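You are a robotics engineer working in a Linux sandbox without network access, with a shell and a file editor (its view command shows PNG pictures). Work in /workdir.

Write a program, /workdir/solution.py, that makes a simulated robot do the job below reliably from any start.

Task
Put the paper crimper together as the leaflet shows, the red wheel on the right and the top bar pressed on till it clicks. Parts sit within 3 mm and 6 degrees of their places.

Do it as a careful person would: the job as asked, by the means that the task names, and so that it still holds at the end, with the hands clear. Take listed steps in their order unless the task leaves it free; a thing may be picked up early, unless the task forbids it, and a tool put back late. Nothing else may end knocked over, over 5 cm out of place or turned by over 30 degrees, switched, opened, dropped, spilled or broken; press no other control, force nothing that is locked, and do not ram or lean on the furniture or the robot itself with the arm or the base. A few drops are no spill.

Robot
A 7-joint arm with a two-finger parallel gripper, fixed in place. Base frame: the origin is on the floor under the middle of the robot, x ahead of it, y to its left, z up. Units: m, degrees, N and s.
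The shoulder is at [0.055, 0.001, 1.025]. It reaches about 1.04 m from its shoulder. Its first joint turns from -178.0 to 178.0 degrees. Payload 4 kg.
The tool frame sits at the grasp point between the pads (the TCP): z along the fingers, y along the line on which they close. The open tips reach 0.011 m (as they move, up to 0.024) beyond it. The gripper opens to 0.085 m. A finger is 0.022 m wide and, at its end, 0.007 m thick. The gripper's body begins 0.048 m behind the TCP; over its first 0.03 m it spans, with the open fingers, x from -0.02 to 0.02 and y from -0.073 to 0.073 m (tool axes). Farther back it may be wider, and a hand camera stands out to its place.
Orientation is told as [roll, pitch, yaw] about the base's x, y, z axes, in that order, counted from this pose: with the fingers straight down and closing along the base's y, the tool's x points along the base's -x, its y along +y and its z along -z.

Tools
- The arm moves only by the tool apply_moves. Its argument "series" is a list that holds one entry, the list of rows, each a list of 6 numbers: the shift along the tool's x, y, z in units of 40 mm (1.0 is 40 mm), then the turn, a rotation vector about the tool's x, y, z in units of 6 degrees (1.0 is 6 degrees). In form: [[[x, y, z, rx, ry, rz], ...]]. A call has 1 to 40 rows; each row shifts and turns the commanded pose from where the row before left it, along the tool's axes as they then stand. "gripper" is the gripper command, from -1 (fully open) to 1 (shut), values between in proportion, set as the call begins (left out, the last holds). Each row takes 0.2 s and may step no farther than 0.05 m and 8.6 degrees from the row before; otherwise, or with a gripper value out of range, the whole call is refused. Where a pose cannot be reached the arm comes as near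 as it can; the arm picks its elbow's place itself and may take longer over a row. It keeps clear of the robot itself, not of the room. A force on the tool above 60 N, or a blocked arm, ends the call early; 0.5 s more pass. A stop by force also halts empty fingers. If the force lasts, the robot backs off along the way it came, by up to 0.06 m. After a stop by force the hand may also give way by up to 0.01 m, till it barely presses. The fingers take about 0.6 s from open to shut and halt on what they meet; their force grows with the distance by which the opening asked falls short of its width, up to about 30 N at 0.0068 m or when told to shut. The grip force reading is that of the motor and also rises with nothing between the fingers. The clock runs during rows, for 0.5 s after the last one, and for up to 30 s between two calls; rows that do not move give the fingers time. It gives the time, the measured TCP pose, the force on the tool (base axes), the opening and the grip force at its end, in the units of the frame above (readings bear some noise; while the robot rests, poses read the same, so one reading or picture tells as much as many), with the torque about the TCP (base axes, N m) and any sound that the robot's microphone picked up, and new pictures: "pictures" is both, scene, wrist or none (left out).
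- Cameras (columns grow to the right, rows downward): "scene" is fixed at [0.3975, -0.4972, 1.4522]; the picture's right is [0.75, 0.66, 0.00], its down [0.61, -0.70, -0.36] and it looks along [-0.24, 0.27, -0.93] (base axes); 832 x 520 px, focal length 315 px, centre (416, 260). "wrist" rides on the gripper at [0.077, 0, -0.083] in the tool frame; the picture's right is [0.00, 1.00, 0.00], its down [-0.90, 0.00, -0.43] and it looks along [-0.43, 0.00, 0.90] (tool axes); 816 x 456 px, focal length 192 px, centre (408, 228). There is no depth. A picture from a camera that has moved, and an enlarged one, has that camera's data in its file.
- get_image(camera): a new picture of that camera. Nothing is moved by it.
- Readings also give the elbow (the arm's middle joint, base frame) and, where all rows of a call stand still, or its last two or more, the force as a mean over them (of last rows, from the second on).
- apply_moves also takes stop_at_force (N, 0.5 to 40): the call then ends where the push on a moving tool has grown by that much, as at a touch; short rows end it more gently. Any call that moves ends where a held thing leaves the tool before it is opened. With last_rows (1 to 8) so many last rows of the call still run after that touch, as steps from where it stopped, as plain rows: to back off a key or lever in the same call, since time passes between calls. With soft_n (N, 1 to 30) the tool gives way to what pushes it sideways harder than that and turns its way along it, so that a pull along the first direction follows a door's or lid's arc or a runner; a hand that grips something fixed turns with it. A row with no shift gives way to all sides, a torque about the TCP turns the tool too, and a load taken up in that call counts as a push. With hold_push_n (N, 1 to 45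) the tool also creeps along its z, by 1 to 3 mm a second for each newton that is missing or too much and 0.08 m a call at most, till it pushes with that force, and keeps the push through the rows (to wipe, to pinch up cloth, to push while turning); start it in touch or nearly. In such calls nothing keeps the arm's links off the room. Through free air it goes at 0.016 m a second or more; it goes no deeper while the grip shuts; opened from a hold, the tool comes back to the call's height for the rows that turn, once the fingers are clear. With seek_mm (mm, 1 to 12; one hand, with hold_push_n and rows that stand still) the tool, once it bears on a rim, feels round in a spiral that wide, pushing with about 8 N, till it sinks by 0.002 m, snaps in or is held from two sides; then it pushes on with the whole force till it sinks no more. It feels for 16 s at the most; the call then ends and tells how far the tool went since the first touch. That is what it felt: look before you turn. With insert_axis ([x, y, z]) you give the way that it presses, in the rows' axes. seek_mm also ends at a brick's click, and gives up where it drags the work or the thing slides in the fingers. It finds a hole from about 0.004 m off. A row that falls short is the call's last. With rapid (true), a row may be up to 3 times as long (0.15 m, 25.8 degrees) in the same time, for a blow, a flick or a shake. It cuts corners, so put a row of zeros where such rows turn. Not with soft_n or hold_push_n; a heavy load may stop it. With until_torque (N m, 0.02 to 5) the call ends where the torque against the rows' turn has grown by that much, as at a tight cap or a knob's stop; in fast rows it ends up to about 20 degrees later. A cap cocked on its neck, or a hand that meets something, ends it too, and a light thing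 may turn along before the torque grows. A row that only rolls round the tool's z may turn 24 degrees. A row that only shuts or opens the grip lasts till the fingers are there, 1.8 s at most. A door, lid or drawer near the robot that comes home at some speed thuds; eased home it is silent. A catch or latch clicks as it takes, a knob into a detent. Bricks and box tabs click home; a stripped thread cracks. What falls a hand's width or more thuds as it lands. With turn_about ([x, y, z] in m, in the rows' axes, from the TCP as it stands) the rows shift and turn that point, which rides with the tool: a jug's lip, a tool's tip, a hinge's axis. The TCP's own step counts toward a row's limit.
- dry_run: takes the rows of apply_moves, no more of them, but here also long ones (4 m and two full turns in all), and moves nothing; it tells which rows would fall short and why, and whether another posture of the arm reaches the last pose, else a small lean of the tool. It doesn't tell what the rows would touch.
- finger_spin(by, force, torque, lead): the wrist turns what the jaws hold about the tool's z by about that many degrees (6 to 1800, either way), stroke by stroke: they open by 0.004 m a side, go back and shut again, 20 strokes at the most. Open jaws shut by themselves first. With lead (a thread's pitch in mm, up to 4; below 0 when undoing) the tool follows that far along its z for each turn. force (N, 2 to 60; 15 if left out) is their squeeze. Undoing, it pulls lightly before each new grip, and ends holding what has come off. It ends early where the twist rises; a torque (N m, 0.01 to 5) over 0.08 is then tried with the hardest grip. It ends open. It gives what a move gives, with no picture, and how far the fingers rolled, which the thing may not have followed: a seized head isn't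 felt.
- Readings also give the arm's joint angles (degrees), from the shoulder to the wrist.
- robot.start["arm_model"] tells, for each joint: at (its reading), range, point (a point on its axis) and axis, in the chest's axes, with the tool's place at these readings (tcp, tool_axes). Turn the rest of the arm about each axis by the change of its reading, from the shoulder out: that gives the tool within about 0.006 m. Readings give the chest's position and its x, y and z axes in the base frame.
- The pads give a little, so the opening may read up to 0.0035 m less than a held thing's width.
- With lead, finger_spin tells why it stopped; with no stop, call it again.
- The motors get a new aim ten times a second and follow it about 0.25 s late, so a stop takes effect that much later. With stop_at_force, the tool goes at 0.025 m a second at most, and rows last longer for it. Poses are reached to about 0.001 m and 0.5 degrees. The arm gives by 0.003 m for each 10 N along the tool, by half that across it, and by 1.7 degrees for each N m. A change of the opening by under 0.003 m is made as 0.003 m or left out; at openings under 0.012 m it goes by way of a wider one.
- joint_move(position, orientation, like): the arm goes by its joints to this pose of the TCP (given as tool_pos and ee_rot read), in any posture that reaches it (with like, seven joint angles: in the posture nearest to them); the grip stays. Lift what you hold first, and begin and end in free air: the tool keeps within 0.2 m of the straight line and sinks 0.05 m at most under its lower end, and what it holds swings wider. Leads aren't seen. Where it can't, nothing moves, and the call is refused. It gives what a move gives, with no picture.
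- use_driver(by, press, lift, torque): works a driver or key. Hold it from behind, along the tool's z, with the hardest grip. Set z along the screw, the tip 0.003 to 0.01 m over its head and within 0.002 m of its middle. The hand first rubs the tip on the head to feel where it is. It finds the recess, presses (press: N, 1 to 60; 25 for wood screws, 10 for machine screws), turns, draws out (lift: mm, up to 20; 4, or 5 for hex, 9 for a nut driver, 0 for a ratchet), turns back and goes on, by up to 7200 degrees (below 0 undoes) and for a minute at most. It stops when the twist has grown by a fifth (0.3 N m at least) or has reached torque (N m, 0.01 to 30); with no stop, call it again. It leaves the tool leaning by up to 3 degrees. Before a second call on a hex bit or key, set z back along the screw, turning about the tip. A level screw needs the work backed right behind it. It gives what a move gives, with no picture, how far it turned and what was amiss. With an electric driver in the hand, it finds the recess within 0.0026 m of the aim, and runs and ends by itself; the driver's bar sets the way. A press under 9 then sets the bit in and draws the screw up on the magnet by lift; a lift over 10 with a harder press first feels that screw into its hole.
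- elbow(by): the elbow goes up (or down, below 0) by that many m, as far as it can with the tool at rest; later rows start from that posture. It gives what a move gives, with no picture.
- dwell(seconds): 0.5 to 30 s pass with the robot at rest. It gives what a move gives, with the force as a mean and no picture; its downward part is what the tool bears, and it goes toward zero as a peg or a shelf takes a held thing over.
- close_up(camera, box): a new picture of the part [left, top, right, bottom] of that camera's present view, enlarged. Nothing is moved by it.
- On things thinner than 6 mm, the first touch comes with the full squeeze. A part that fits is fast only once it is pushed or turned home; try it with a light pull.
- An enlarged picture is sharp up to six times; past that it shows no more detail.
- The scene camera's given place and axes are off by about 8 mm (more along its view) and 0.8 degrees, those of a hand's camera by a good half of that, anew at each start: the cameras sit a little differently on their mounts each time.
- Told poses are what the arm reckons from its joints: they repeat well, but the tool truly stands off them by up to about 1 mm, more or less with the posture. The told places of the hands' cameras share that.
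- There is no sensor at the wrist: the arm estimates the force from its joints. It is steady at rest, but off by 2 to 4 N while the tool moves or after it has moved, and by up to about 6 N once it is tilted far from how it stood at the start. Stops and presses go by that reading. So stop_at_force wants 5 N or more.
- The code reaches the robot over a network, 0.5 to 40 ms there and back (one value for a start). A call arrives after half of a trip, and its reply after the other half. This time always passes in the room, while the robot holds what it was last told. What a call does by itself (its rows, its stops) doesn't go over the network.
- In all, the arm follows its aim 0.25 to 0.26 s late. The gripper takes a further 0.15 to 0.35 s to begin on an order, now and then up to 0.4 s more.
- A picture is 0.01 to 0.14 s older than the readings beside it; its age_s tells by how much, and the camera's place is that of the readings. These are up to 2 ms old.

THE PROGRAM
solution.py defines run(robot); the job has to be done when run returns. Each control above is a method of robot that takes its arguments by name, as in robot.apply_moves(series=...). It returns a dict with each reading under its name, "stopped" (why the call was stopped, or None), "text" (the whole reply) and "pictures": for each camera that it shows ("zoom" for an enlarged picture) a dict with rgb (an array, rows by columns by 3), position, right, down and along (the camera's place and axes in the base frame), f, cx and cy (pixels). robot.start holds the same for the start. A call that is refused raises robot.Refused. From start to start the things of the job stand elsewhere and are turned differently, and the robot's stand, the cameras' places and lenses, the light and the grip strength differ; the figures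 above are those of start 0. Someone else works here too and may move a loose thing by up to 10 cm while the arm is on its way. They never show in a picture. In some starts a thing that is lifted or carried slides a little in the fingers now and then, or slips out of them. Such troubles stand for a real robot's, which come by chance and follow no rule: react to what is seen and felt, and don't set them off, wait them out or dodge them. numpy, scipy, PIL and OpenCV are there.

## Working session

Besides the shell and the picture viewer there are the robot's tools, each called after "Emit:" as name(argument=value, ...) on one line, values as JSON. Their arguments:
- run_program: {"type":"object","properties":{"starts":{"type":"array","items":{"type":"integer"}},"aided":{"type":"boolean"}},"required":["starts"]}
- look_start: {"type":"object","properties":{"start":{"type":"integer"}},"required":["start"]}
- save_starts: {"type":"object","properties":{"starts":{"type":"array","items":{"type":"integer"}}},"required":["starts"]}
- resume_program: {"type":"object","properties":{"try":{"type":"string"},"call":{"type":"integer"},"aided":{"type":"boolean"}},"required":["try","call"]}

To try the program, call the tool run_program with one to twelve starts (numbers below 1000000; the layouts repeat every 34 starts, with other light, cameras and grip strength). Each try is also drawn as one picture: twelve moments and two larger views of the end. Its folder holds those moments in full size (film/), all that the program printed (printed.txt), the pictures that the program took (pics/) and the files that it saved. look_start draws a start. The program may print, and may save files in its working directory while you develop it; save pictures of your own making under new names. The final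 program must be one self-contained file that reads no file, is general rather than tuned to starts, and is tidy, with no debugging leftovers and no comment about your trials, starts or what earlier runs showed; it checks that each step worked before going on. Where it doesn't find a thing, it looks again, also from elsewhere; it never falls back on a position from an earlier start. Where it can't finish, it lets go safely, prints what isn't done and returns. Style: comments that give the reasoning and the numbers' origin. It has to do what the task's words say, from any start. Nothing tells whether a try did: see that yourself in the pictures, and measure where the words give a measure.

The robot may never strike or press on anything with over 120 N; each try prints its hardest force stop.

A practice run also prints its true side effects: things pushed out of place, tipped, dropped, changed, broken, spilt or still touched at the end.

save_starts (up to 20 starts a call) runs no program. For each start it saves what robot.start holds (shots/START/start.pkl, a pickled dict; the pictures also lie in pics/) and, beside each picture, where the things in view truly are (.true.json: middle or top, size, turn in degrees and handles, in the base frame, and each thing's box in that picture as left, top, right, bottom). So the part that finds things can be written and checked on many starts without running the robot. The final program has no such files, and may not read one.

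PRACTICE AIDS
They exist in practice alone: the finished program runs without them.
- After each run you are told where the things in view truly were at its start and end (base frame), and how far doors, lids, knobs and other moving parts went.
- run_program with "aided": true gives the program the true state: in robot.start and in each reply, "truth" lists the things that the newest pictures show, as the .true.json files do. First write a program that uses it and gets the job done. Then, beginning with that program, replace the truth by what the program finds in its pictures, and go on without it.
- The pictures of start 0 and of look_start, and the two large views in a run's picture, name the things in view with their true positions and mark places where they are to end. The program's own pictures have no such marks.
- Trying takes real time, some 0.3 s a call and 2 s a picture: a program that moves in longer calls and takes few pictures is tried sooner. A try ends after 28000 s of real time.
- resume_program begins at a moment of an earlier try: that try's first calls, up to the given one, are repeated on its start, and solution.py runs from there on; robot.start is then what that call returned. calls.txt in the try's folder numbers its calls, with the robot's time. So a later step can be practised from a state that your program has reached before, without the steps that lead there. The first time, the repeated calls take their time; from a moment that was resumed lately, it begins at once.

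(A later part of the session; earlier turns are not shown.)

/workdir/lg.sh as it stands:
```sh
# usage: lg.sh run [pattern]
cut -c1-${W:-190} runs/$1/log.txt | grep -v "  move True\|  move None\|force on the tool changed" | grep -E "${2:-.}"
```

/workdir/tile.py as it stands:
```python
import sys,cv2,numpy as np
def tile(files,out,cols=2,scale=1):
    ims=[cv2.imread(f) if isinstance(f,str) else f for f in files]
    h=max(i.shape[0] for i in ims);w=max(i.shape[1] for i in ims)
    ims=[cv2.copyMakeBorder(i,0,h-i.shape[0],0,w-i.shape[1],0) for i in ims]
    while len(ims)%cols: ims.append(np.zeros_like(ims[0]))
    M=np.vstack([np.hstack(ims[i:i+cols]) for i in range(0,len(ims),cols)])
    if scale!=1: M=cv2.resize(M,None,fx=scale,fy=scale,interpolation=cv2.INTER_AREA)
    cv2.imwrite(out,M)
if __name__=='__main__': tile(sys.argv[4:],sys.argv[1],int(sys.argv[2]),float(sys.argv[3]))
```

Emit:
run_program(starts=[1,3,5,6,8,9,11,13,16,25,28,23], aided=true)

```text
start 1: the program ran to its end; ended at 304 s after 145 calls; force stops 0; side effects: none; picture: runs/016_start1/film.png
truly, at the start (base frame, m): red-wheeled roller middle [0.375, 0.452, 0.767], turned 74.0 degrees; plain fluted roller middle [0.434, 0.478, 0.767], turned 56.0 degrees; bearing block middle [0.489, 0.303, 0.752], turned -149.0 degrees; bearing block middle [0.737, 0.138, 0.752], turned 34.0 degrees; feed plate middle [0.527, 0.222, 0.75], turned -30.0 degrees; top bar middle [0.723, 0.234, 0.746], turned -42.0 degrees; spindle middle [0.213, 0.532, 0.764], turned -45.0 degrees; spindle rest middle [0.217, 0.528, 0.752], turned -45.0 degrees; red end knob middle [0.101, 0.638, 0.749], turned 45.0 degrees; roller rest middle [0.403, 0.47, 0.754], turned -75.0 degrees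; dispenser stand middle [0.214, 0.681, 0.772], turned -45.0 degrees; yellow washi roll middle [0.058, 0.709, 0.753], turned 45.0 degrees
truly, at the end (base frame, m): red-wheeled roller middle [0.603, 0.319, 0.774], turned -135.0 degrees; bearing block middle [0.556, 0.366, 0.815], turned 135.0 degrees; feed plate middle [0.561, 0.293, 0.788], turned -45.0 degrees; top bar middle [0.595, 0.327, 0.834], turned -45.0 degrees; crimper leaflet middle [0.702, 0.433, 0.88], turned -45.0 degrees; roller rest middle [0.4, 0.47, 0.754], turned -74.0 degrees; spindle middle [0.213, 0.532, 0.764], turned -45.0 degrees
The crimper is put together, and the top bar has clicked.
aside(top b); the part is gone; he part was not lifted; id(top b 1.0); slid(top b) ['snap']

start 3: the program ran to its end; ended at 233 s after 130 calls; force stops 0; side effects: none; picture: runs/016_start3/film.png
truly, at the start (base frame, m): red-wheeled roller middle [0.316, 0.335, 0.767], turned 136.0 degrees; plain fluted roller middle [0.322, 0.4, 0.767], turned 118.0 degrees; bearing block middle [0.453, 0.474, 0.752], turned -31.0 degrees; bearing block middle [0.646, 0.396, 0.752], turned -103.0 degrees; feed plate middle [0.63, 0.307, 0.75], turned -26.0 degrees; top bar middle [0.816, 0.395, 0.746], turned -164.0 degrees; roller rest middle [0.314, 0.369, 0.754], turned -14.0 degrees; spindle middle [0.124, 0.327, 0.764], turned 0.0 degrees; spindle rest middle [0.13, 0.327, 0.752], turned 0.0 degrees; crimper leaflet middle [0.523, 0.6, 0.88], turned 0.0 degrees
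truly, at the end (base frame, m): red-wheeled roller middle [0.551, 0.452, 0.774], turned 90.0 degrees; plain fluted roller middle [0.54, 0.452, 0.798], turned 90.0 degrees; feed plate middle [0.54, 0.405, 0.788], turned 0.0 degrees; top bar middle [0.54, 0.452, 0.834], turned -180.0 degrees; crimper leaflet middle [0.523, 0.6, 0.88], turned 0.0 degrees; roller rest middle [0.314, 0.37, 0.754], turned -15.0 degrees; spindle middle [0.124, 0.327, 0.764], turned 0.0 degrees; spindle rest middle [0.13, 0.327, 0.752], turned 0.0 degrees
The crimper is put together, and the top bar has clicked.
aside(beari) ['snap']

start 5: the program ran to its end; ended at 240 s after 131 calls; force stops 0; side effects: none; picture: runs/016_start5/film.png
truly, at the start (base frame, m): red-wheeled roller middle [0.44, 0.463, 0.767], turned 97.0 degrees; plain fluted roller middle [0.484, 0.51, 0.767], turned 79.0 degrees; bearing block middle [0.581, 0.458, 0.752], turned -10.0 degrees; bearing block middle [0.706, 0.231, 0.752], turned -78.0 degrees; feed plate middle [0.629, 0.262, 0.75], turned -43.0 degrees; top bar middle [0.769, 0.154, 0.746], turned -55.0 degrees; door middle [0.475, -0.475, 0.999], turned to 0.0 degrees (shut 0.0, open 100.0)
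truly, at the end (base frame, m): red-wheeled roller middle [0.674, 0.39, 0.774], turned 45.0 degrees; plain fluted roller middle [0.666, 0.397, 0.798], turned 45.0 degrees; feed plate middle [0.632, 0.364, 0.788], turned -45.0 degrees; top bar middle [0.666, 0.397, 0.834], turned -45.0 degrees; crimper leaflet middle [0.765, 0.493, 0.88], turned -47.0 degrees; roller rest middle [0.459, 0.491, 0.754], turned -54.0 degrees; spindle middle [0.284, 0.603, 0.764], turned -45.0 degrees
truly, parts that move: door turns from 0 (shut) to 100 (open) degrees: 0 at the start, 0 to 0 on the way, 0 at the end
The crimper is put together, and the top bar has clicked.
aside(beari) ['snap']

start 6: the program ran to its end; ended at 253 s after 132 calls; force stops 0; side effects: none; picture: runs/016_start6/film.png
truly, at the start (base frame, m): red-wheeled roller middle [0.314, 0.429, 0.767], turned 102.0 degrees; plain fluted roller middle [0.355, 0.48, 0.767], turned 84.0 degrees; bearing block middle [0.47, 0.298, 0.752], turned 78.0 degrees; bearing block middle [0.45, 0.508, 0.752], turned -111.0 degrees; feed plate middle [0.548, 0.211, 0.75], turned -171.0 degrees; top bar middle [0.6, 0.339, 0.746], turned -35.0 degrees; roller rest middle [0.331, 0.458, 0.754], turned -48.0 degrees; crimper leaflet middle [0.633, 0.512, 0.88], turned -45.0 degrees
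truly, at the end (base frame, m): red-wheeled roller middle [0.497, 0.426, 0.774], turned -135.0 degrees; plain fluted roller middle [0.489, 0.432, 0.798], turned 45.0 degrees; bearing block middle [0.449, 0.472, 0.815], turned 135.0 degrees; feed plate middle [0.455, 0.399, 0.788], turned -45.0 degrees; top bar middle [0.489, 0.433, 0.834], turned -45.0 degrees; crimper leaflet middle [0.633, 0.512, 0.88], turned -45.0 degrees; roller rest middle [0.331, 0.458, 0.754], turned -48.0 degrees
The crimper is put together, and the top bar has clicked.
aside(top b) ['snap']

start 8: the program ran to its end; ended at 384 s after 195 calls; force stops 0; side effects: none; picture: runs/016_start8/film.png
truly, at the start (base frame, m): red-wheeled roller middle [0.395, 0.52, 0.767], turned 94.0 degrees; plain fluted roller middle [0.442, 0.565, 0.767], turned 76.0 degrees; bearing block middle [0.475, 0.279, 0.752], turned -139.0 degrees; bearing block middle [0.681, 0.263, 0.752], turned -68.0 degrees; feed plate middle [0.759, 0.183, 0.75], turned -176.0 degrees; top bar middle [0.6, 0.266, 0.746], turned 52.0 degrees
truly, at the end (base frame, m): red-wheeled roller middle [0.603, 0.39, 0.774], turned -135.0 degrees; plain fluted roller middle [0.595, 0.397, 0.798], turned -135.0 degrees; bearing block middle [0.555, 0.437, 0.815], turned -45.0 degrees; feed plate middle [0.562, 0.364, 0.788], turned -45.0 degrees; top bar middle [0.595, 0.397, 0.834], turned -45.0 degrees; crimper leaflet middle [0.687, 0.511, 0.88], turned -47.0 degrees; roller rest middle [0.414, 0.547, 0.754], turned -55.0 degrees; spindle middle [0.213, 0.603, 0.764], turned -45.0 degrees
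The crimper is put together, and the top bar has clicked.
aside(top b); aside(feed ) x3; too far in the fingers x2; id(feed  1.0) x2 ['snap']

start 9: the program ran to its end; ended at 552 s after 177 calls; force stops 0; side effects: none; picture: runs/016_start9/film.png
truly, at the start (base frame, m): red-wheeled roller middle [0.425, 0.497, 0.767], turned 132.0 degrees; plain fluted roller middle [0.434, 0.561, 0.767], turned 114.0 degrees; bearing block middle [0.519, 0.378, 0.752], turned -69.0 degrees; bearing block middle [0.519, 0.448, 0.752], turned 131.0 degrees; feed plate middle [0.731, 0.198, 0.75], turned -6.0 degrees; top bar middle [0.637, 0.309, 0.746], turned 43.0 degrees; spindle middle [0.248, 0.639, 0.764], turned -45.0 degrees
truly, at the end (base frame, m): red-wheeled roller middle [0.639, 0.425, 0.774], turned 45.0 degrees; plain fluted roller middle [0.631, 0.432, 0.798], turned 45.0 degrees; bearing block middle [0.591, 0.472, 0.815], turned -45.0 degrees; bearing block middle [0.671, 0.393, 0.815], turned 135.0 degrees; feed plate middle [0.615, 0.42, 0.773], turned -40.0 degrees; top bar middle [0.57, 0.267, 0.746], turned -45.0 degrees; crimper leaflet middle [0.738, 0.523, 0.88], turned -48.0 degrees
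Not finished: the feed plate is not to be found. Not fitted: feed plate, top bar.
aside(top b); slid(beari); stopped on the way x2; id(feed  1.0); id(feed  None) x6 ['thud']

start 11: the program ran to its end; ended at 287 s after 141 calls; force stops 0; side effects: none; picture: runs/016_start11/film.png
truly, at the start (base frame, m): red-wheeled roller middle [0.314, 0.613, 0.767], turned 124.0 degrees; plain fluted roller middle [0.331, 0.675, 0.767], turned 107.0 degrees; bearing block middle [0.376, 0.493, 0.752], turned -47.0 degrees; bearing block middle [0.36, 0.401, 0.752], turned -156.0 degrees; feed plate middle [0.451, 0.373, 0.75], turned 152.0 degrees; top bar middle [0.613, 0.363, 0.746], turned -20.0 degrees; crimper leaflet middle [0.59, 0.608, 0.88], turned -44.0 degrees
truly, at the end (base frame, m): bearing block middle [0.45, 0.543, 0.815], turned 135.0 degrees; feed plate middle [0.456, 0.47, 0.788], turned -45.0 degrees; top bar middle [0.489, 0.503, 0.834], turned 135.0 degrees; crimper leaflet middle [0.59, 0.608, 0.88], turned -44.0 degrees; roller rest middle [0.318, 0.647, 0.754], turned -25.0 degrees
The crimper is put together, and the top bar has clicked.
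the part is gone; me down round the part ['snap']

start 13: the program ran to its end; ended at 372 s after 175 calls; force stops 0; side effects: none; picture: runs/016_start13/film.png
truly, at the start (base frame, m): red-wheeled roller middle [0.407, 0.412, 0.767], turned -167.0 degrees; plain fluted roller middle [0.467, 0.438, 0.767], turned -166.0 degrees; bearing block middle [0.518, 0.341, 0.752], turned -41.0 degrees; bearing block middle [0.773, 0.274, 0.752], turned -91.0 degrees; feed plate middle [0.675, 0.118, 0.75], turned 121.0 degrees; top bar middle [0.729, 0.202, 0.746], turned -44.0 degrees; spindle middle [0.213, 0.603, 0.764], turned -45.0 degrees; spindle rest middle [0.217, 0.599, 0.752], turned -45.0 degrees; red end knob middle [0.101, 0.708, 0.749], turned 45.0 degrees; roller rest middle [0.436, 0.43, 0.754], turned -76.0 degrees; dispenser stand middle [0.214, 0.752, 0.772], turned -45.0 degrees; yellow washi roll middle [0.058, 0.779, 0.753], turned 45.0 degrees
truly, at the end (base frame, m): red-wheeled roller middle [0.603, 0.389, 0.774], turned 45.0 degrees; bearing block middle [0.556, 0.437, 0.815], turned -45.0 degrees; feed plate middle [0.562, 0.364, 0.788], turned -45.0 degrees; top bar middle [0.595, 0.397, 0.834], turned -45.0 degrees; crimper leaflet middle [0.638, 0.54, 0.88], turned -38.0 degrees; roller rest middle [0.437, 0.431, 0.754], turned -77.0 degrees; spindle middle [0.213, 0.603, 0.764], turned -45.0 degrees
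The crimper is put together, and the top bar has clicked.
he part does not go in; id(top b 1.0) ['snap']

start 16: the program ran to its end; ended at 41 s after 19 calls; force stops 0; side effects: none; picture: runs/016_start16/film.png
truly, at the start (base frame, m): red-wheeled roller middle [0.414, 0.385, 0.767], turned 116.0 degrees; plain fluted roller middle [0.44, 0.444, 0.767], turned 98.0 degrees; bearing block middle [0.479, 0.237, 0.752], turned 107.0 degrees; bearing block middle [0.795, 0.12, 0.752], turned -62.0 degrees; feed plate middle [0.633, 0.008, 0.75], turned -69.0 degrees; top bar middle [0.68, 0.148, 0.746], turned -132.0 degrees; roller rest middle [0.422, 0.418, 0.754], turned -34.0 degrees; crimper leaflet middle [0.663, 0.405, 0.88], turned -44.0 degrees
truly, at the end (base frame, m): red-wheeled roller middle [0.414, 0.385, 0.767], turned 116.0 degrees; plain fluted roller middle [0.44, 0.444, 0.767], turned 98.0 degrees; bearing block middle [0.479, 0.237, 0.752], turned 107.0 degrees; bearing block middle [0.795, 0.12, 0.752], turned -62.0 degrees; feed plate middle [0.633, 0.008, 0.75], turned -69.0 degrees; top bar middle [0.68, 0.148, 0.746], turned -132.0 degrees
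Not finished: stopped on the way. Not fitted: red-wheeled roller, plain roller, bearing block, bearing block, feed plate, top bar.
stopped on the way x2 []

start 25: the program ran to its end; ended at 373 s after 171 calls; force stops 0; side effects: none; picture: runs/016_start25/film.png
truly, at the start (base frame, m): red-wheeled roller middle [0.356, 0.51, 0.767], turned 94.0 degrees; plain fluted roller middle [0.402, 0.555, 0.767], turned 76.0 degrees; bearing block middle [0.416, 0.293, 0.752], turned 41.0 degrees; bearing block middle [0.614, 0.274, 0.752], turned -166.0 degrees; feed plate middle [0.535, 0.219, 0.75], turned -58.0 degrees; top bar middle [0.822, 0.22, 0.746], turned 22.0 degrees; spindle middle [0.178, 0.568, 0.764], turned -45.0 degrees; spindle rest middle [0.182, 0.564, 0.752], turned -45.0 degrees; roller rest middle [0.376, 0.537, 0.754], turned -55.0 degrees; red end knob middle [0.065, 0.673, 0.749], turned 45.0 degrees; dispenser stand middle [0.179, 0.716, 0.772], turned -45.0 degrees
truly, at the end (base frame, m): red-wheeled roller middle [0.568, 0.354, 0.774], turned -135.0 degrees; bearing block middle [0.52, 0.401, 0.815], turned 135.0 degrees; feed plate middle [0.526, 0.328, 0.788], turned -45.0 degrees; top bar middle [0.56, 0.362, 0.834], turned -45.0 degrees; crimper leaflet middle [0.667, 0.468, 0.88], turned -45.0 degrees; roller rest middle [0.375, 0.537, 0.754], turned -55.0 degrees; spindle middle [0.178, 0.568, 0.764], turned -45.0 degrees
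The crimper is put together, and the top bar has clicked.
id(red-w None); id(red-w 1.0); aside(beari); me down round the part; slid(feed ); slid(top b) ['snap']

start 28: the program ran to its end; ended at 433 s after 150 calls; force stops 0; side effects: none; picture: runs/016_start28/film.png
truly, at the start (base frame, m): red-wheeled roller middle [0.41, 0.41, 0.767], turned 107.0 degrees; plain fluted roller middle [0.446, 0.464, 0.767], turned 89.0 degrees; bearing block middle [0.37, 0.582, 0.752], turned 12.0 degrees; bearing block middle [0.498, 0.231, 0.752], turned -69.0 degrees; feed plate middle [0.709, 0.177, 0.75], turned -152.0 degrees; top bar middle [0.845, 0.264, 0.746], turned -83.0 degrees; roller rest middle [0.424, 0.441, 0.754], turned -43.0 degrees; spindle middle [0.213, 0.603, 0.764], turned -45.0 degrees; spindle rest middle [0.217, 0.599, 0.752], turned -45.0 degrees
truly, at the end (base frame, m): red-wheeled roller middle [0.603, 0.389, 0.774], turned 45.0 degrees; plain fluted roller middle [0.596, 0.398, 0.798], turned -135.0 degrees; bearing block middle [0.635, 0.357, 0.815], turned -45.0 degrees; bearing block middle [0.556, 0.437, 0.815], turned -45.0 degrees; feed plate middle [0.562, 0.364, 0.788], turned -45.0 degrees; top bar middle [0.845, 0.264, 0.746], turned -83.0 degrees; crimper leaflet middle [0.634, 0.542, 0.88], turned -44.0 degrees
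Not finished: the top bar is not to be found. Not fitted: top bar.
aside(top b) x3; push x3; ay to take the top bar x3; id(top b None) x4 []

start 23: the program ran to its end; ended at 248 s after 144 calls; force stops 0; side effects: none; picture: runs/016_start23/film.png
truly, at the start (base frame, m): red-wheeled roller middle [0.376, 0.548, 0.767], turned 122.0 degrees; plain fluted roller middle [0.396, 0.61, 0.767], turned 104.0 degrees; bearing block middle [0.617, 0.165, 0.752], turned -73.0 degrees; bearing block middle [0.503, 0.308, 0.752], turned 10.0 degrees; feed plate middle [0.595, 0.266, 0.75], turned 125.0 degrees; top bar middle [0.771, 0.241, 0.746], turned 10.0 degrees; door middle [0.369, -0.44, 0.999], turned to 0.0 degrees (shut 0.0, open 100.0)
truly, at the end (base frame, m): red-wheeled roller middle [0.567, 0.426, 0.774], turned -135.0 degrees; bearing block middle [0.521, 0.472, 0.815], turned -45.0 degrees; feed plate middle [0.526, 0.399, 0.788], turned -45.0 degrees; top bar middle [0.56, 0.433, 0.834], turned -45.0 degrees; crimper leaflet middle [0.657, 0.556, 0.88], turned -44.0 degrees; roller rest middle [0.382, 0.583, 0.754], turned -28.0 degrees; spindle middle [0.177, 0.639, 0.764], turned -45.0 degrees
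truly, parts that move: door turns from 0 (shut) to 100 (open) degrees: 0 at the start, 0 to 0 on the way, 0 at the end
The crimper is put together, and the top bar has clicked.
aside(feed ) ['snap']
```

```bash
cd /workdir; echo == 16; cut -c1-220 runs/016_start16/log.txt | head -30; echo == 9; sh lg.sh 016_start9 | sed -n '/TAKE feed/,$p' | head -24;  echo == 28; W=260 sh lg.sh 016_start28 | grep -A30 -m1 "ASIDE top" | head -12
```

```text
== 16
[8s c1]   move None [444.8 219.8 1050.2|-0.1 0.0 -149.8] gap 85.3 F [0.2, 0.5, 1.4] j [ 20  20 -14  83   5  78  -4]   
[14s c2]   move True [-56.8 -23.2 161.1|0.1 25.0 -176.5] gap 85.3 F [1.4, -1.4, 1.0] j [  51   38    5   85   26   59 -102]   
[18s c2]   move True [-3.5 -31.5 173.5|-0.1 4.9 -106.7] gap 85.3 F [-0.6, 0.1, 1.6] j [ 14  38 -24  82  17  59 -12]   
[22s c3]   move False [-15.5 -73.9 512.3|-0.2 5.9 -106.6] gap 85.3 F [-1.0, -0.1, 0.4] j [ 26  30  -7  27   4 117  -1]   ['out of reach, approached as far as the arm can: row 12 (row 12: joint 6 at its e']
[22s c3] SETBACK stopped on the way
[22s c3]   move True [-15.6 -74.1 512.6|-0.2 6.0 -106.6] gap 85.3 F [-1.0, -0.1, 0.5] j [ 26  30  -7  27   4 117  -1]   
[26s c3]   move None [-43.4 -128.2 307.7|0.1 0.0 -105.2] gap 85.3 F [0.3, 0.1, 1.5] j [ 19  20 -15  82   5  78  -4]   
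[32s c4]   move True [-56.8 -23.6 161.3|0.1 25.1 -176.4] gap 85.3 F [1.3, -0.9, 0.4] j [  51   38    6   85   25   59 -102]   
[35s c4]   move True [-3.8 -31.2 173.2|-0.0 5.0 -106.3] gap 85.3 F [0.7, -0.7, 0.9] j [ 14  38 -25  82  18  59 -13]   
[39s c4]   move False [-15.6 -73.9 513.5|-0.2 5.9 -106.3] gap 85.3 F [-0.7, -1.2, 1.7] j [ 25  30  -9  26   5 118  -1]   ['out of reach, approached as far as the arm can: row 12 (row 12: joint 6 at its e']
[39s c4] SETBACK stopped on the way
[40s c4]   move True [-15.4 -73.9 513.5|-0.2 5.9 -106.3] gap 85.3 F [-0.7, -1.2, 1.7] j [ 25  30  -9  26   5 118  -1]   
[41s c4]   move True [-15.4 -73.9 513.5|-0.2 5.9 -106.3] gap 85.3 F [-0.7, -1.1, 1.7] j [ 25  30  -9  26   5 118  -1]   
[41s c4] END []
== 9
[168s c38] TAKE feed plate [236.8 -94.8 -0.5|-0.0 0.0 39.3] cost 27 pitch 0 w 0.0085 gap 0.025
[171s c38] refind feed plate e0.91 c0.98 s1.00 [236.5 -94.6 -1.0|0.0 -0.0 39.3] d27
[174s c38] refind feed plate e0.96 c0.98 s0.85 [236.7 -94.6 -0.5|-0.0 -0.0 39.3] d28
[179s c38]   move False [118.6 -83.8 160.0|-0.1 -0.1 -64.7] gap 0.0 F [-1.8, 1.0, -1.1] j [28 57  7 42 -6 82 47] stopped in row 7: the held thing left the tool; the commande thud 
[179s c38] SETBACK stopped on the way
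[187s c43] stock rolle[-214.9 -77.2 -0.2|0.0 -0.0 -152.4] feed [198.6 -79.2 -0.8|-0.0 0.0 32.1] top b[74.3 -159.8 -0.3|0.0 0.0 -180.0] ['d29', 'd30'] {90: 55, -90: 198, 0: 447}
[205s c47] IDENT feed plate [198.6 -79.2 30.0|-0.0 0.0 45.1] e0.86 c0.98 s1.00 [198.0 -79.1 -1.2|-0.0 0.0 32.2] ['d31', 'd32', 'd33']
[205s c47] TAKE feed plate [198.0 -79.1 -1.2|-0.0 0.0 32.2] cost 27 pitch 0 w 0.0085 gap 0.025
[212s c47] refind feed plate e0.89 c0.98 s0.98 [198.1 -79.5 -0.9|0.0 -0.0 32.2] d34
[216s c47] refind feed plate e0.82 c0.99 s0.87 [198.1 -79.4 -0.8|0.0 -0.0 32.1] d35
[223s c48]   move False [-41.9 -48.2 99.7|-0.2 -0.1 -90.2] gap 0.0 F [-1.0, 1.7, 0.8] j [ 46  60  17  47 -15  75  12] stopped in row 15: the held thing left the tool; the command  
[223s c48] SETBACK stopped on the way
[231s c53] stock rolle[-215.0 -77.2 -0.2|0.0 -0.0 -152.4] feed [-477.7 -22.5 0.1|0.0 -0.0 -90.2] top b[74.4 -160.0 -0.4|0.0 0.0 179.9] ['d36', 'd37'] {90: 55, -90: 200, 0: 447}
[250s c101] IDENT feed plate [-477.7 -22.5 30.0|-0.0 0.0 45.1] None ['d38', 'd39', 'd40']
[297s c144] IDENT feed plate [-41.9 -48.2 30.0|-0.0 0.0 45.1] None ['d41', 'd42', 'd43']
[341s c184] IDENT feed plate [-54.2 -13.7 30.0|-0.0 0.0 45.1] None ['d44', 'd45', 'd46']
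[384s c225] IDENT feed plate [-7.2 -25.9 30.0|-0.0 0.0 45.1] None ['d47', 'd48', 'd49']
[430s c265] IDENT feed plate [-398.3 -121.5 30.0|-0.0 0.0 45.1] None ['d50', 'd51', 'd52']
[475s c306] IDENT feed plate [-474.1 17.3 30.0|-0.0 0.0 45.1] None ['d53', 'd54', 'd55']
[518s c317] stock rolle[-214.4 -76.7 -0.1|0.0 -0.0 -152.4] feed [-477.7 -22.5 0.1|0.0 -0.0 -90.2] top b[74.4 -160.0 -0.4|0.0 0.0 179.9] ['d56', 'd57'] {90: 60, -90: 198, 0: 447}
[536s c331] stock rolle[-214.9 -77.5 -0.0|0.0 -0.0 -152.3] feed [-482.6 -12.4 0.1|0.0 0.0 89.9] top b[74.4 -160.0 -0.4|0.0 0.0 179.9] ['d58', 'd59'] {90: 60, -90: 200, 0: 447}
[552s c332] END ['thud']
== 28
[189s c47] ASIDE top bar [286.5 70.0 -0.2|-0.0 0.0 142.1]
[189s c50] PUSH None
[189s c50] SETBACK there is no way to take the top bar
[203s c54] stock rolle[-152.1 -90.3 -0.4|-0.0 0.0 -178.1] top b[289.5 67.7 -0.1|-0.0 0.0 142.1] ['d30', 'd31'] {90: 51, -90: 199, 0: 447}
[203s c54] ASIDE top bar [289.5 67.7 -0.1|-0.0 0.0 142.1]
[203s c56] PUSH None
[203s c56] SETBACK there is no way to take the top bar
[216s c60] stock rolle[-152.0 -90.1 -0.2|-0.0 0.0 -178.1] ['d32', 'd33'] {90: 53, -90: 201, 0: 447}
[227s c67] stock rolle[-152.0 -90.1 -0.2|-0.0 0.0 -178.1] top b[288.7 68.4 -0.2|-0.0 0.0 142.1] ['d34', 'd35'] {90: 51, -90: 199, 0: 447}
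[227s c67] ASIDE top bar [288.7 68.4 -0.2|-0.0 0.0 142.1]
[227s c70] PUSH None
[227s c70] SETBACK there is no way to take the top bar
```

```bash
cd /workdir; echo == 8; sh lg.sh 016_start8 | sed -n '/ASIDE feed/,$p' | head -24; echo == 13; sh lg.sh 016_start13 | sed -n '/TAKE top/,$p' | head -30; echo == 25;  W=250 sh lg.sh 016_start25 'stock|IDENT|SETB|ASIDE|TAKE bea|refind bea'
```

```text
== 8
[180s c42] ASIDE feed plate [267.6 -36.1 -0.6|0.0 -0.0 -131.0]
[180s c43] TAKE feed plate [267.6 -36.1 -0.6|0.0 -0.0 -131.0] cost 17 pitch 0 w 0.05 gap 0.066
[185s c43] refind feed plate e0.88 c0.99 s1.00 [267.3 -36.5 -0.7|-0.0 0.0 -131.0] d27
[188s c43] refind feed plate e0.90 c0.98 s1.00 [267.4 -36.8 -0.4|-0.0 0.0 -131.1] d28
[196s c48] hold e0.88 c0.98 s0.95 [249.2 -39.9 32.4|0.1 -0.2 -30.2] nom e0.76 max e0.88 slid [-1.   0.1  1.1] [ 0.2 -0.2  0.2] d29
[196s c48] SETBACK the part has slid too far in the fingers
[222s c53] stock rolle[-233.9 -22.8 -0.1|0.0 -0.0 170.5] feed [267.4 -36.1 -0.6|0.0 -0.0 -130.7] top b[147.7 -159.4 -0.2|0.0 -0.0 -179.9] ['d30', 'd31'] {90: 59, -90: 199, 0: 447}
[241s c57] IDENT feed plate [267.4 -36.1 30.0|-0.0 0.0 45.0] e0.86 c0.98 s1.00 [267.4 -36.0 -0.7|0.0 -0.0 -130.6] ['d32', 'd33', 'd34']
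[241s c57] ASIDE feed plate [267.4 -36.0 -0.7|0.0 -0.0 -130.6]
[241s c58] TAKE feed plate [267.4 -36.0 -0.7|0.0 -0.0 -130.6] cost 17 pitch 0 w 0.05 gap 0.066
[250s c58] refind feed plate e0.86 c0.99 s1.00 [267.5 -36.3 -0.7|0.0 0.0 -130.7] d35
[253s c58] refind feed plate e0.90 c0.99 s1.00 [267.3 -36.2 -0.6|0.0 0.0 -130.7] d36
[261s c59] hold e0.84 c0.99 s0.96 [250.3 -39.8 32.5|0.2 0.1 -30.3] nom e0.84 max e0.84 slid [0.  0.4 1.2] [0.1 0.3 0. ] d37
[261s c59] SETBACK the part has slid too far in the fingers
[282s c64] stock rolle[-234.1 -22.7 -0.1|0.0 -0.0 170.4] feed [268.3 -34.4 -0.5|0.0 -0.0 -130.5] top b[147.5 -159.4 -0.2|0.0 -0.0 -179.8] ['d38', 'd39'] {90: 61, -90: 199, 0: 447}
[301s c68] IDENT feed plate [268.3 -34.4 30.0|-0.0 0.0 45.0] e0.88 c0.98 s1.00 [268.2 -34.5 -0.5|0.0 -0.0 -130.4] ['d40', 'd41', 'd42']
[301s c68] ASIDE feed plate [268.2 -34.5 -0.5|0.0 -0.0 -130.4]
[301s c69] TAKE feed plate [268.2 -34.5 -0.5|0.0 -0.0 -130.4] cost 16 pitch 0 w 0.05 gap 0.066
[311s c70] refind feed plate e0.91 c0.99 s1.00 [268.1 -34.9 -0.6|0.0 0.0 -130.5] d43
[314s c70] refind feed plate e0.90 c0.99 s1.00 [268.2 -34.7 -0.5|0.0 0.0 -130.5] d44
[322s c70] hold e0.86 c0.99 s0.96 [250.5 -39.9 31.9|-0.0 -0.2 -29.9] nom e0.86 max e0.86 slid [0.6 0.2 0.8] [-0.1 -0.2  0.2] d45
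[323s c70] hold e0.87 c0.99 s0.96 [250.5 -40.2 19.5|0.1 0.0 -29.9] nom e0.87 max e0.87 slid [0.1 0.  0. ] [ 0.1  0.3 -0. ] d46
[326s c70] PUT [250.0 -40.0 0.0|0.0 0.0 -30.0] short -0.1
[330s c70] TAKE feed plate [250.0 -40.0 0.0|0.0 0.0 -30.0] cost 32 pitch 0 w 0.0085 gap 0.025
== 13
[179s c37] TAKE top bar [232.7 -44.2 0.2|-0.0 -0.0 -178.4] cost 4 pitch 0 w 0.044 gap 0.06
[183s c37] refind top bar e0.66 c0.98 s1.00 [233.5 -44.7 0.3|-0.0 -0.0 -178.5] d28
[186s c37] refind top bar e0.81 c0.84 s1.00 [232.9 -44.8 -0.3|-0.0 -0.0 -178.5] d29
[194s c43] hold e0.72 c0.97 s1.00 [-0.7 0.7 119.7|-0.2 -0.2 -180.0] nom e0.72 max e0.72 slid [ 1.1 -0.1 -1.6] [-0.2 -0.3  0.2] d30
[200s c49] hold e0.74 c0.96 s0.99 [0.2 0.2 109.5|-0.2 -0.2 -179.9] nom e0.74 max e0.74 slid [-0.  -0.  -0.2] [-0.  -0.2  0. ] d31
[209s c49] PUT [0.1 0.0 88.5|-0.0 -0.0 179.9] short 10.7
[212s c55] hold e0.77 c0.95 s1.00 [-0.1 0.5 121.5|-0.1 -0.1 -179.9] nom e0.77 max e0.77 slid [-0.1  0.1  0.3] [ 0.  -0.  -0.1] d32
[218s c61] hold e0.74 c0.96 s0.99 [-0.2 0.3 108.9|-0.0 -0.0 -179.9] nom e0.74 max e0.74 slid [ 0.   0.1 -0.2] [0.1 0.  0. ] d33
[227s c61] PUT [0.1 0.0 88.5|-0.0 -0.0 -179.9] short 11.3
[229s c67] hold e0.78 c0.97 s0.96 [-0.3 0.2 121.9|-0.1 -0.0 -179.9] nom e0.78 max e0.78 slid [-0.   0.   0.4] [-0.1 -0.   0. ] d34
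[236s c73] hold e0.79 c0.96 s0.96 [0.6 -0.1 109.3|-0.1 -0.0 179.6] nom e0.79 max e0.79 slid [ 0.3  0.  -0.3] [ 0.  0. -0.] d35
[245s c74] PUT [0.2 0.0 88.5|-0.0 -0.0 180.0] short 11.4
[246s c74] SETBACK the part does not go in
[269s c77] stock rolle[-136.5 -88.1 -0.3|-0.0 -0.0 148.0] top b[233.5 -42.5 -0.1|-0.0 -0.0 -178.0] ['d36', 'd37'] {90: 52, -90: 199, 0: 447}
[286s c80] IDENT top bar [233.5 -42.5 30.0|0.0 -0.0 44.9] e0.78 c0.99 s1.00 [233.3 -42.6 0.1|-0.0 -0.0 -178.1] ['d38', 'd39', 'd40']
[286s c81] TAKE top bar [233.3 -42.6 0.1|-0.0 -0.0 -178.1] cost 4 pitch 0 w 0.044 gap 0.06
[295s c81] refind top bar e0.74 c0.99 s1.00 [233.1 -43.0 -0.1|-0.0 0.0 -178.1] d41
[298s c81] refind top bar e0.70 c0.89 s1.00 [234.1 -43.0 0.0|-0.0 -0.0 -178.0] d42
[306s c88] hold e0.74 c0.96 s0.96 [0.1 1.0 121.0|-0.2 -0.2 -179.6] nom e0.74 max e0.75 slid [-0.1 -0.2 -0.8] [-0.2 -0.3  0.2] d43
[314s c94] hold e0.74 c0.95 s1.00 [-0.0 0.2 110.1|-0.2 -0.2 179.9] nom e0.74 max e0.74 slid [-0.1  0.2  0.5] [-0. -0. -0.] d44
[322s c94] PUT [0.6 -0.0 88.5|-0.0 -0.0 -180.0] short 11.8
[325s c100] hold e0.76 c0.96 s0.96 [-0.0 0.5 121.0|-0.0 -0.0 180.0] nom e0.76 max e0.76 slid [ 0.6  0.1 -0.2] [-0.1 -0.1  0. ] d45
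[332s c106] hold e0.72 c0.95 s0.96 [0.5 -0.3 109.2|0.1 -0.0 -180.0] nom e0.72 max e0.72 slid [-0.4 -0.   0.1] [ 0.1 -0.   0. ] d46
[340s c106] PUT [0.5 -0.0 88.5|-0.0 -0.0 -180.0] short 11.1
[343s c112] hold e0.73 c0.96 s1.00 [-0.2 0.7 122.0|0.1 -0.0 -180.0] nom e0.73 max e0.73 slid [-0.2 -0.1 -0. ] [-0.   0.  -0.1] d47
[350s c118] hold e0.73 c0.96 s0.96 [0.2 0.8 109.5|0.0 -0.1 180.0] nom e0.73 max e0.73 slid [ 0.  -0.2  0.1] [-0.1 -0.1 -0. ] d48
[359s c118] PUT [0.4 0.0 88.5|-0.0 -0.0 -180.0] short 1.1
[361s c118] seated True e0.82 c0.98 s1.00 [0.1 -0.1 89.4|-0.3 -0.4 179.9] d49
[372s c118] END ['snap']
== 25
[30s c11] stock plain[-248.1 24.5 27.4|0.0 -0.0 169.7] rolle[-254.1 -7.3 0.2|0.0 -0.0 169.7] feed [83.7 -119.5 -0.7|-0.0 0.0 -13.3] beari[-53.6 -150.4 -0.1|0.0 0.0 86.3] beari[99.8 -23.7 0.2|0.0 0.0 59.3] top b[277.0 67.9 -0.0|0.0 0.0 66.7] ['d01', '
[45s c27] stock plain[-248.1 24.5 27.4|0.0 -0.0 169.7] rolle[-254.1 -7.3 0.2|0.0 -0.0 169.7] feed [84.1 -118.8 -0.3|-0.0 0.0 -13.1] beari[-53.6 -150.4 -0.1|0.0 0.0 86.3] beari[99.8 -23.7 0.2|0.0 0.0 59.3] top b[279.3 71.3 -0.3|0.0 0.0 66.9] ['d03', '
[77s c40] IDENT red-wheeled roller [0.0 0.0 30.0|-0.0 0.0 45.1] None ['d05', 'd06', 'd07']
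[108s c51] IDENT red-wheeled roller [-185.5 -46.6 30.0|-0.0 0.0 45.1] e0.66 c0.55 s1.00 [-259.6 -38.5 26.8|-0.0 0.0 -10.2] ['d08', 'd09', 'd10']
[108s c51] ASIDE bearing block [99.8 -23.7 0.2|0.0 0.0 59.3]
[108s c52] TAKE bearing block [99.8 -23.7 0.2|0.0 0.0 59.3] cost 3 pitch 0 w 0.0187 gap 0.035
[132s c53] refind bearing block e0.98 c0.94 s1.00 [100.7 -24.0 1.3|0.0 0.0 59.4] d11
[135s c53] refind bearing block e0.97 c0.96 s1.00 [101.3 -24.2 1.2|0.0 0.0 59.4] d12
[224s c75] TAKE bearing block [150.0 -20.0 0.0|0.0 0.0 0.0] cost 15 pitch 0 w 0.0187 gap 0.035
[228s c75] refind bearing block e0.99 c0.93 s1.00 [149.7 -17.7 0.6|0.0 0.0 -0.0] d25
[232s c75] refind bearing block None d26
[234s c75] SETBACK the fingers did not come down round the part
[243s c82] stock rolle[-254.5 -8.0 -0.0|0.0 -0.0 170.4] feed [83.2 -118.9 -0.5|-0.0 0.0 -13.3] beari[-53.7 -150.5 -0.0|0.0 0.0 86.2] beari[207.9 -97.9 -0.1|0.0 -0.0 178.9] top b[276.8 67.8 -0.1|0.0 0.0 66.8] ['d27', 'd28'] {90: 71, -90: 199, 0: 445}
[243s c82] TAKE bearing block [207.9 -97.9 -0.1|0.0 -0.0 178.9] cost 15 pitch 0 w 0.0187 gap 0.035
[253s c82] refind bearing block e0.94 c0.94 s1.00 [208.4 -97.1 0.8|-0.0 -0.0 178.6] d29
[257s c83] refind bearing block e0.98 c0.94 s1.00 [208.3 -97.1 0.5|-0.0 -0.0 178.5] d30
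[272s c84] TAKE bearing block [-53.7 -150.5 -0.0|0.0 0.0 86.2] cost 17 pitch 0 w 0.0187 gap 0.035
[279s c84] refind bearing block e0.99 c0.90 s1.00 [-52.5 -150.5 0.6|0.0 0.0 86.1] d34
[283s c84] refind bearing block e0.89 c0.93 s1.00 [-51.9 -150.3 0.6|0.0 0.0 86.2] d35
```

```bash
cd /workdir; ls runs/016_start16/pics | head; grep -A1 -B1 "PUT" runs/016_start13/log.txt | grep "move False" | cut -c1-140; grep -B1 "PUT" runs/01[56]_*/log.txt | grep "88.5" | cut -c1-100 | sed 's/runs.//; s/log.txt//'; python tile.py v/m.png 2 0.9 $(ls runs/016_start16/pics/*wrist.png | head -2| tail -1) runs/016_start25/d01_stock.jpg runs/016_start9/d41_ident.jpg runs/016_start9/d42_ident.jpg runs/016_start9/d43_ident.jpg runs/016_start28/d31_stock.jpg
```

```text
000_scene.json
000_scene.png
000_wrist.json
000_wrist.png
003_zoom.json
003_zoom.png
004_wrist.json
004_wrist.png
007_zoom.json
007_zoom.png
[69s c22]   move False [-0.1 -0.1 47.4|0.0 -0.3 -0.0] gap 23.6 F [-0.6, 1.4, 2.0] j [ 33  64 -10  48  10  68  94] stopped in row 20: the for
[102s c33]   move False [-0.4 -0.0 71.4|0.3 -0.1 180.0] gap 23.6 F [-0.3, 1.3, 2.6] j [ 45  63  25  47 -23  74 -71] stopped in row 14: the f
[145s c35]   move False [55.5 -3.6 99.3|0.2 10.1 -90.0] gap 18.8 F [-0.8, 1.4, 3.4] j [31 53  1 62 -4 55 17] stopped in row 11: the force on
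[176s c37]   move False [-42.0 -48.7 71.8|-0.1 0.3 -90.4] gap 8.8 F [-0.3, 2.7, 2.3] j [ 26  58 -30  65  28  64 -12] stopped in row 7: the f
[209s c49]   move False [1.0 -0.2 125.1|0.2 0.4 179.9] gap 44.0 F [-1.1, 1.1, 2.0] j [ 32  60 -14  42  12  78 -87] stopped in row 5: the for
[227s c61]   move False [1.1 -0.1 125.5|0.2 0.4 180.0] gap 44.0 F [-1.0, 1.9, 1.4] j [ 32  60 -13  42  12  78 -86] stopped in row 5: the for
[245s c74]   move False [1.1 -0.3 125.6|0.2 0.4 179.7] gap 44.0 F [0.0, 0.1, 2.5] j [ 33  60 -13  42  12  79 -86] stopped in row 5: the forc
[322s c94]   move False [0.2 0.2 124.7|0.2 0.3 179.9] gap 44.0 F [-0.2, 0.9, -0.3] j [ 39  59   9  43  -7  78 -78] stopped in row 5: the for
[340s c106]   move False [0.4 0.0 124.0|0.3 0.4 179.8] gap 44.0 F [-0.4, 0.9, 1.7] j [ 40  59   9  43  -7  78 -78] stopped in row 5: the for
[359s c118]   move False [0.0 -0.3 114.0|0.1 0.3 179.8] gap 44.0 F [-0.2, 0.8, 2.9] j [ 39  60   9  44  -7  76 -78] stopped in row 8: the fo
015_start4/:[197s c47] PUT [0.3 -0.2 88.5|-0.0 -0.0 180.0] short 1.1
016_start1/:[291s c79] PUT [-0.1 -0.1 88.5|-0.0 -0.0 -180.0] short 0.9
016_start11/:[274s c69] PUT [-0.1 0.2 88.5|0.0 -0.0 0.1] short 0.6
016_start13/:[209s c49] PUT [0.1 0.0 88.5|-0.0 -0.0 179.9] short 10.7
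016_start13/:[227s c61] PUT [0.1 0.0 88.5|-0.0 -0.0 -179.9] short 11.3
016_start13/:[245s c74] PUT [0.2 0.0 88.5|-0.0 -0.0 180.0] short 11.4
016_start13/:[322s c94] PUT [0.6 -0.0 88.5|-0.0 -0.0 -180.0] short 11.8
016_start13/:[340s c106] PUT [0.5 -0.0 88.5|-0.0 -0.0 -180.0] short 11.1
016_start13/:[359s c118] PUT [0.4 0.0 88.5|-0.0 -0.0 -180.0] short 1.1
016_start23/:[220s c36] PUT [0.2 -0.1 88.5|0.0 -0.0 -0.0] short 10.5
016_start23/:[227s c36] PUT [0.2 0.1 88.5|0.0 -0.0 -0.1] short 11.2
016_start23/:[234s c37] PUT [0.1 -0.1 88.5|0.0 -0.0 0.0] short 1.1
016_start25/:[359s c100] PUT [-0.1 0.3 88.5|-0.0 0.0 -0.1] short 1.4
016_start6/:[240s c57] PUT [-0.2 0.3 88.5|-0.0 0.0 180.0] short 0.6
016_start8/:[371s c73] PUT [0.5 -0.0 88.5|-0.0 -0.0 -179.9] short 1.2
```

View /workdir/v/m.png

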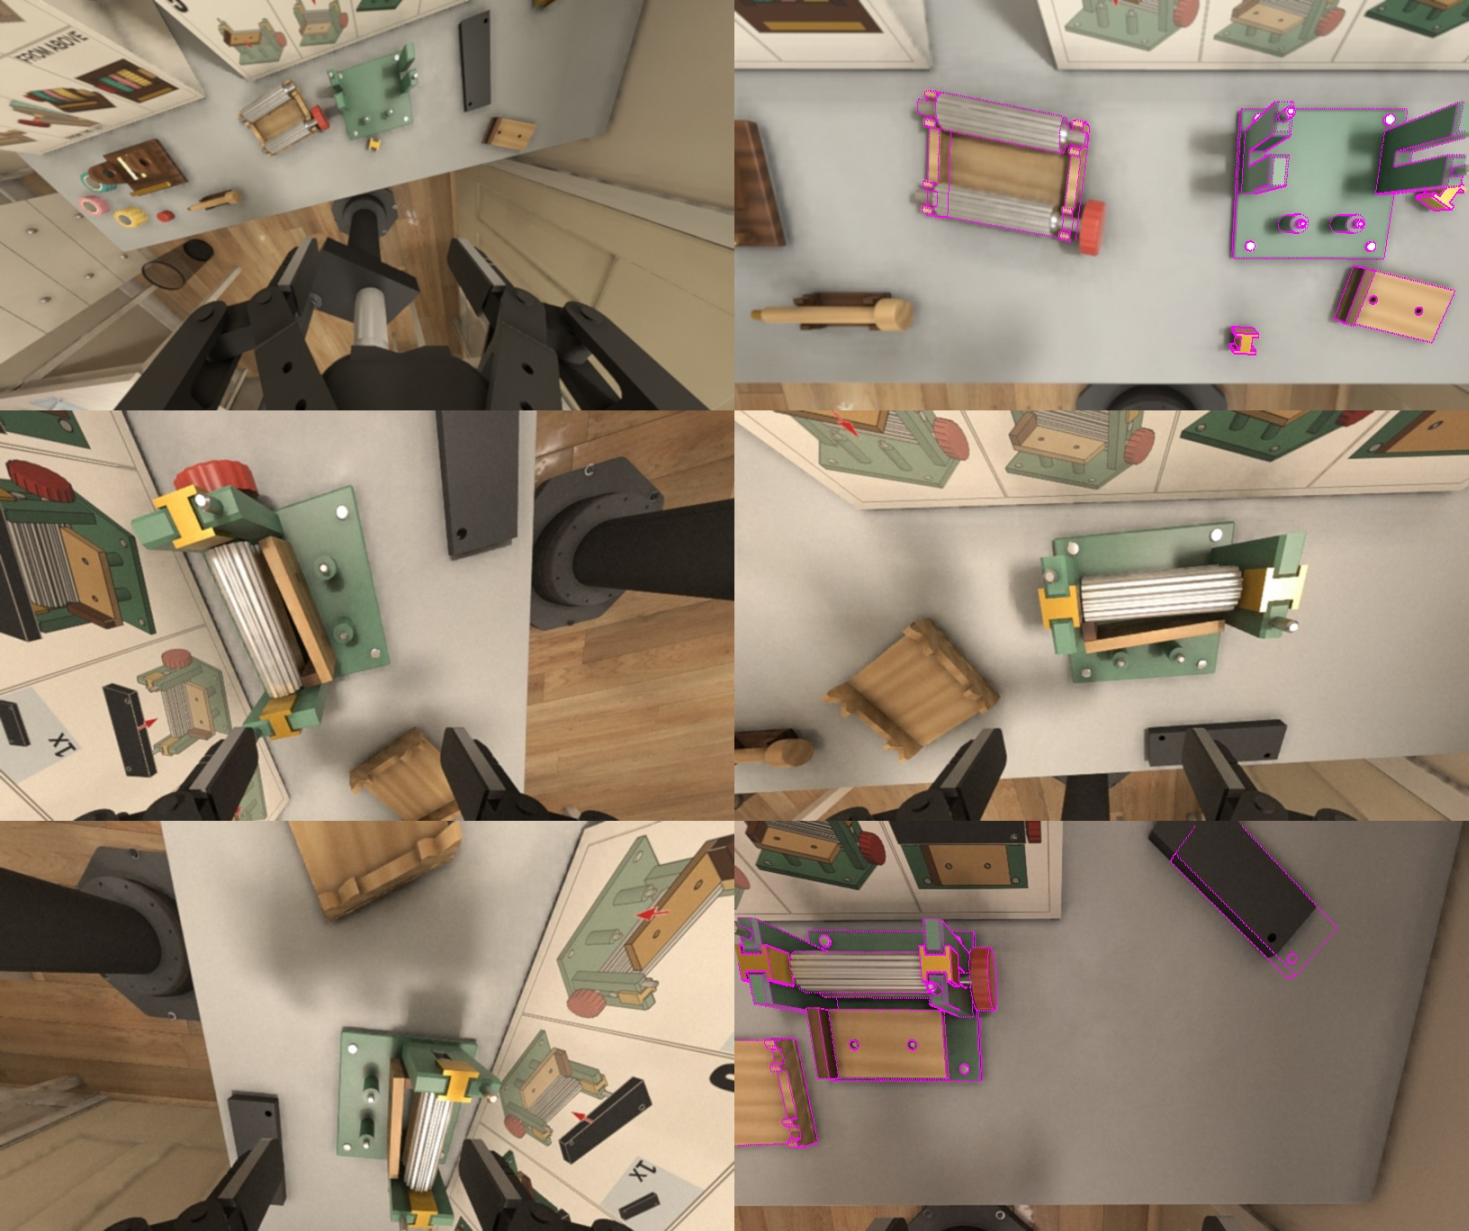

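```bash
cd /workdir; awk '$0 ~ / 20[0-9]\.| 21[0-2]\./' runs/016_start13/calls.txt | cut -c1-170; head -3 runs/016_start13/calls.txt | cut -c1-200
```

```text
105 200.5 s apply_moves
106 200.6 s close_up
107 207.5 s apply_moves
108 209.1 s apply_moves
109 210.2 s apply_moves
110 211.5 s apply_moves
111 211.6 s close_up
1 5.7 s joint_move
2 5.8 s close_up
3 6.9 s get_image
```

```bash
cd /workdir; cat > solution.py <<'E'
def show(n,r): print(n,r['time'],[round(x*1000,1) for x in r['tool_pos']],r['ee_rot'],r['force'],r['stopped'],r.get('heard'),[k+': '+str(v)[:200] for k,v in r.items() if k not in ('time','tool_pos','ee_rot','force','ft_torque','stopped','text','pictures','truth','finger_gap','gripper_force','joint angles','elbow','chest position','chest axes','arm_model')])
def run(robot):
    show('start',robot.start)
    show('down',robot.apply_moves(series=[[[0,0,0.1,0,0,0]]*6],stop_at_force=9))
    show('seek',robot.apply_moves(series=[[[0]*6]*2],hold_push_n=10,seek_mm=3))
    show('still',robot.apply_moves(series=[[[0]*6]*2]))
    show('down',robot.apply_moves(series=[[[0,0,0.1,0,0,0]]*6],stop_at_force=9))
E
```

```text
(no output)
```

Emit:
resume_program(try="016_start13", call=107)

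```text
start 13: the program ran to its end; ended at 214 s after 4 calls; force stops 0; side effects: crimper bar is still touched; picture: runs/017_start13/film.png
truly, at the start (base frame, m): red-wheeled roller middle [0.407, 0.412, 0.767], turned -167.0 degrees; plain fluted roller middle [0.467, 0.438, 0.767], turned -166.0 degrees; bearing block middle [0.518, 0.341, 0.752], turned -41.0 degrees; bearing block middle [0.773, 0.274, 0.752], turned -91.0 degrees; feed plate middle [0.675, 0.118, 0.75], turned 121.0 degrees; top bar middle [0.729, 0.202, 0.746], turned -44.0 degrees; spindle middle [0.213, 0.603, 0.764], turned -45.0 degrees; spindle rest middle [0.217, 0.599, 0.752], turned -45.0 degrees; red end knob middle [0.101, 0.708, 0.749], turned 45.0 degrees; roller rest middle [0.436, 0.43, 0.754], turned -76.0 degrees; dispenser stand middle [0.214, 0.752, 0.772], turned -45.0 degrees; yellow washi roll middle [0.058, 0.779, 0.753], turned 45.0 degrees
truly, at the end (base frame, m): red-wheeled roller middle [0.603, 0.389, 0.774], turned 45.0 degrees; bearing block middle [0.556, 0.437, 0.815], turned -45.0 degrees; feed plate middle [0.562, 0.364, 0.788], turned -45.0 degrees; top bar middle [0.596, 0.397, 0.836], turned -45.0 degrees; crimper leaflet middle [0.638, 0.54, 0.88], turned -38.0 degrees; roller rest middle [0.437, 0.431, 0.754], turned -77.0 degrees
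start 207.5 [597.5, 397.7, 872.2] [0.3, 0.6, 135.0] [0.4, 0.7, 0.4] None None ["joints allow a turn about the tool's z of: [100.0, -280.0]"]
down 209.0 [597.4, 397.3, 864.8] [0.3, 0.4, 135.1] [-1.5, 1.3, 2.3] stopped in row 5: the force on the tool changed by as much as was asked; the commanded pose now lies on the row's line, as far along as the tool got None ["joints allow a turn about the tool's z of: [100.0, -280.0]", "stopped in row 5: the force on the tool changed by as much as was asked; the commanded pose now lies on the row's line, as far along as the tool got"]
seek 211.7 [597.0, 397.2, 854.2] [0.1, 0.2, 134.9] [0.4, 2.1, 0.8] stopped in row 2: it sank and bears again, or is held from two sides; the commanded pose is now the measured one None ['mean force: [-1.17, 0.63, 5.7]', "joints allow a turn about the tool's z of: [100.0, -280.0]", 'the tool went since the first touch: [-0.0002, -0.0002, -0.0107]', 'stopped in row 2: it sank and bears again, or is held from two sides; the commanded pose is now the measured one']
still 212.7 [597.0, 397.2, 854.2] [0.1, 0.2, 134.9] [0.6, 2.1, 1.2] None None ['mean force: [0.47, 2.09, 1.17]', "joints allow a turn about the tool's z of: [100.0, -280.0]"]
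down 213.8 [597.0, 397.1, 854.2] [0.1, 0.2, 134.9] [-0.3, 2.4, 2.1] stopped in row 3: the force on the tool changed by as much as was asked; the commanded pose now lies on the row's line, as far along as the tool got None ["joints allow a turn about the tool's z of: [100.0, -280.0]", "stopped in row 3: the force on the tool changed by as much as was asked; the commanded pose now lies on the row's line, as far along as the tool got"]
```

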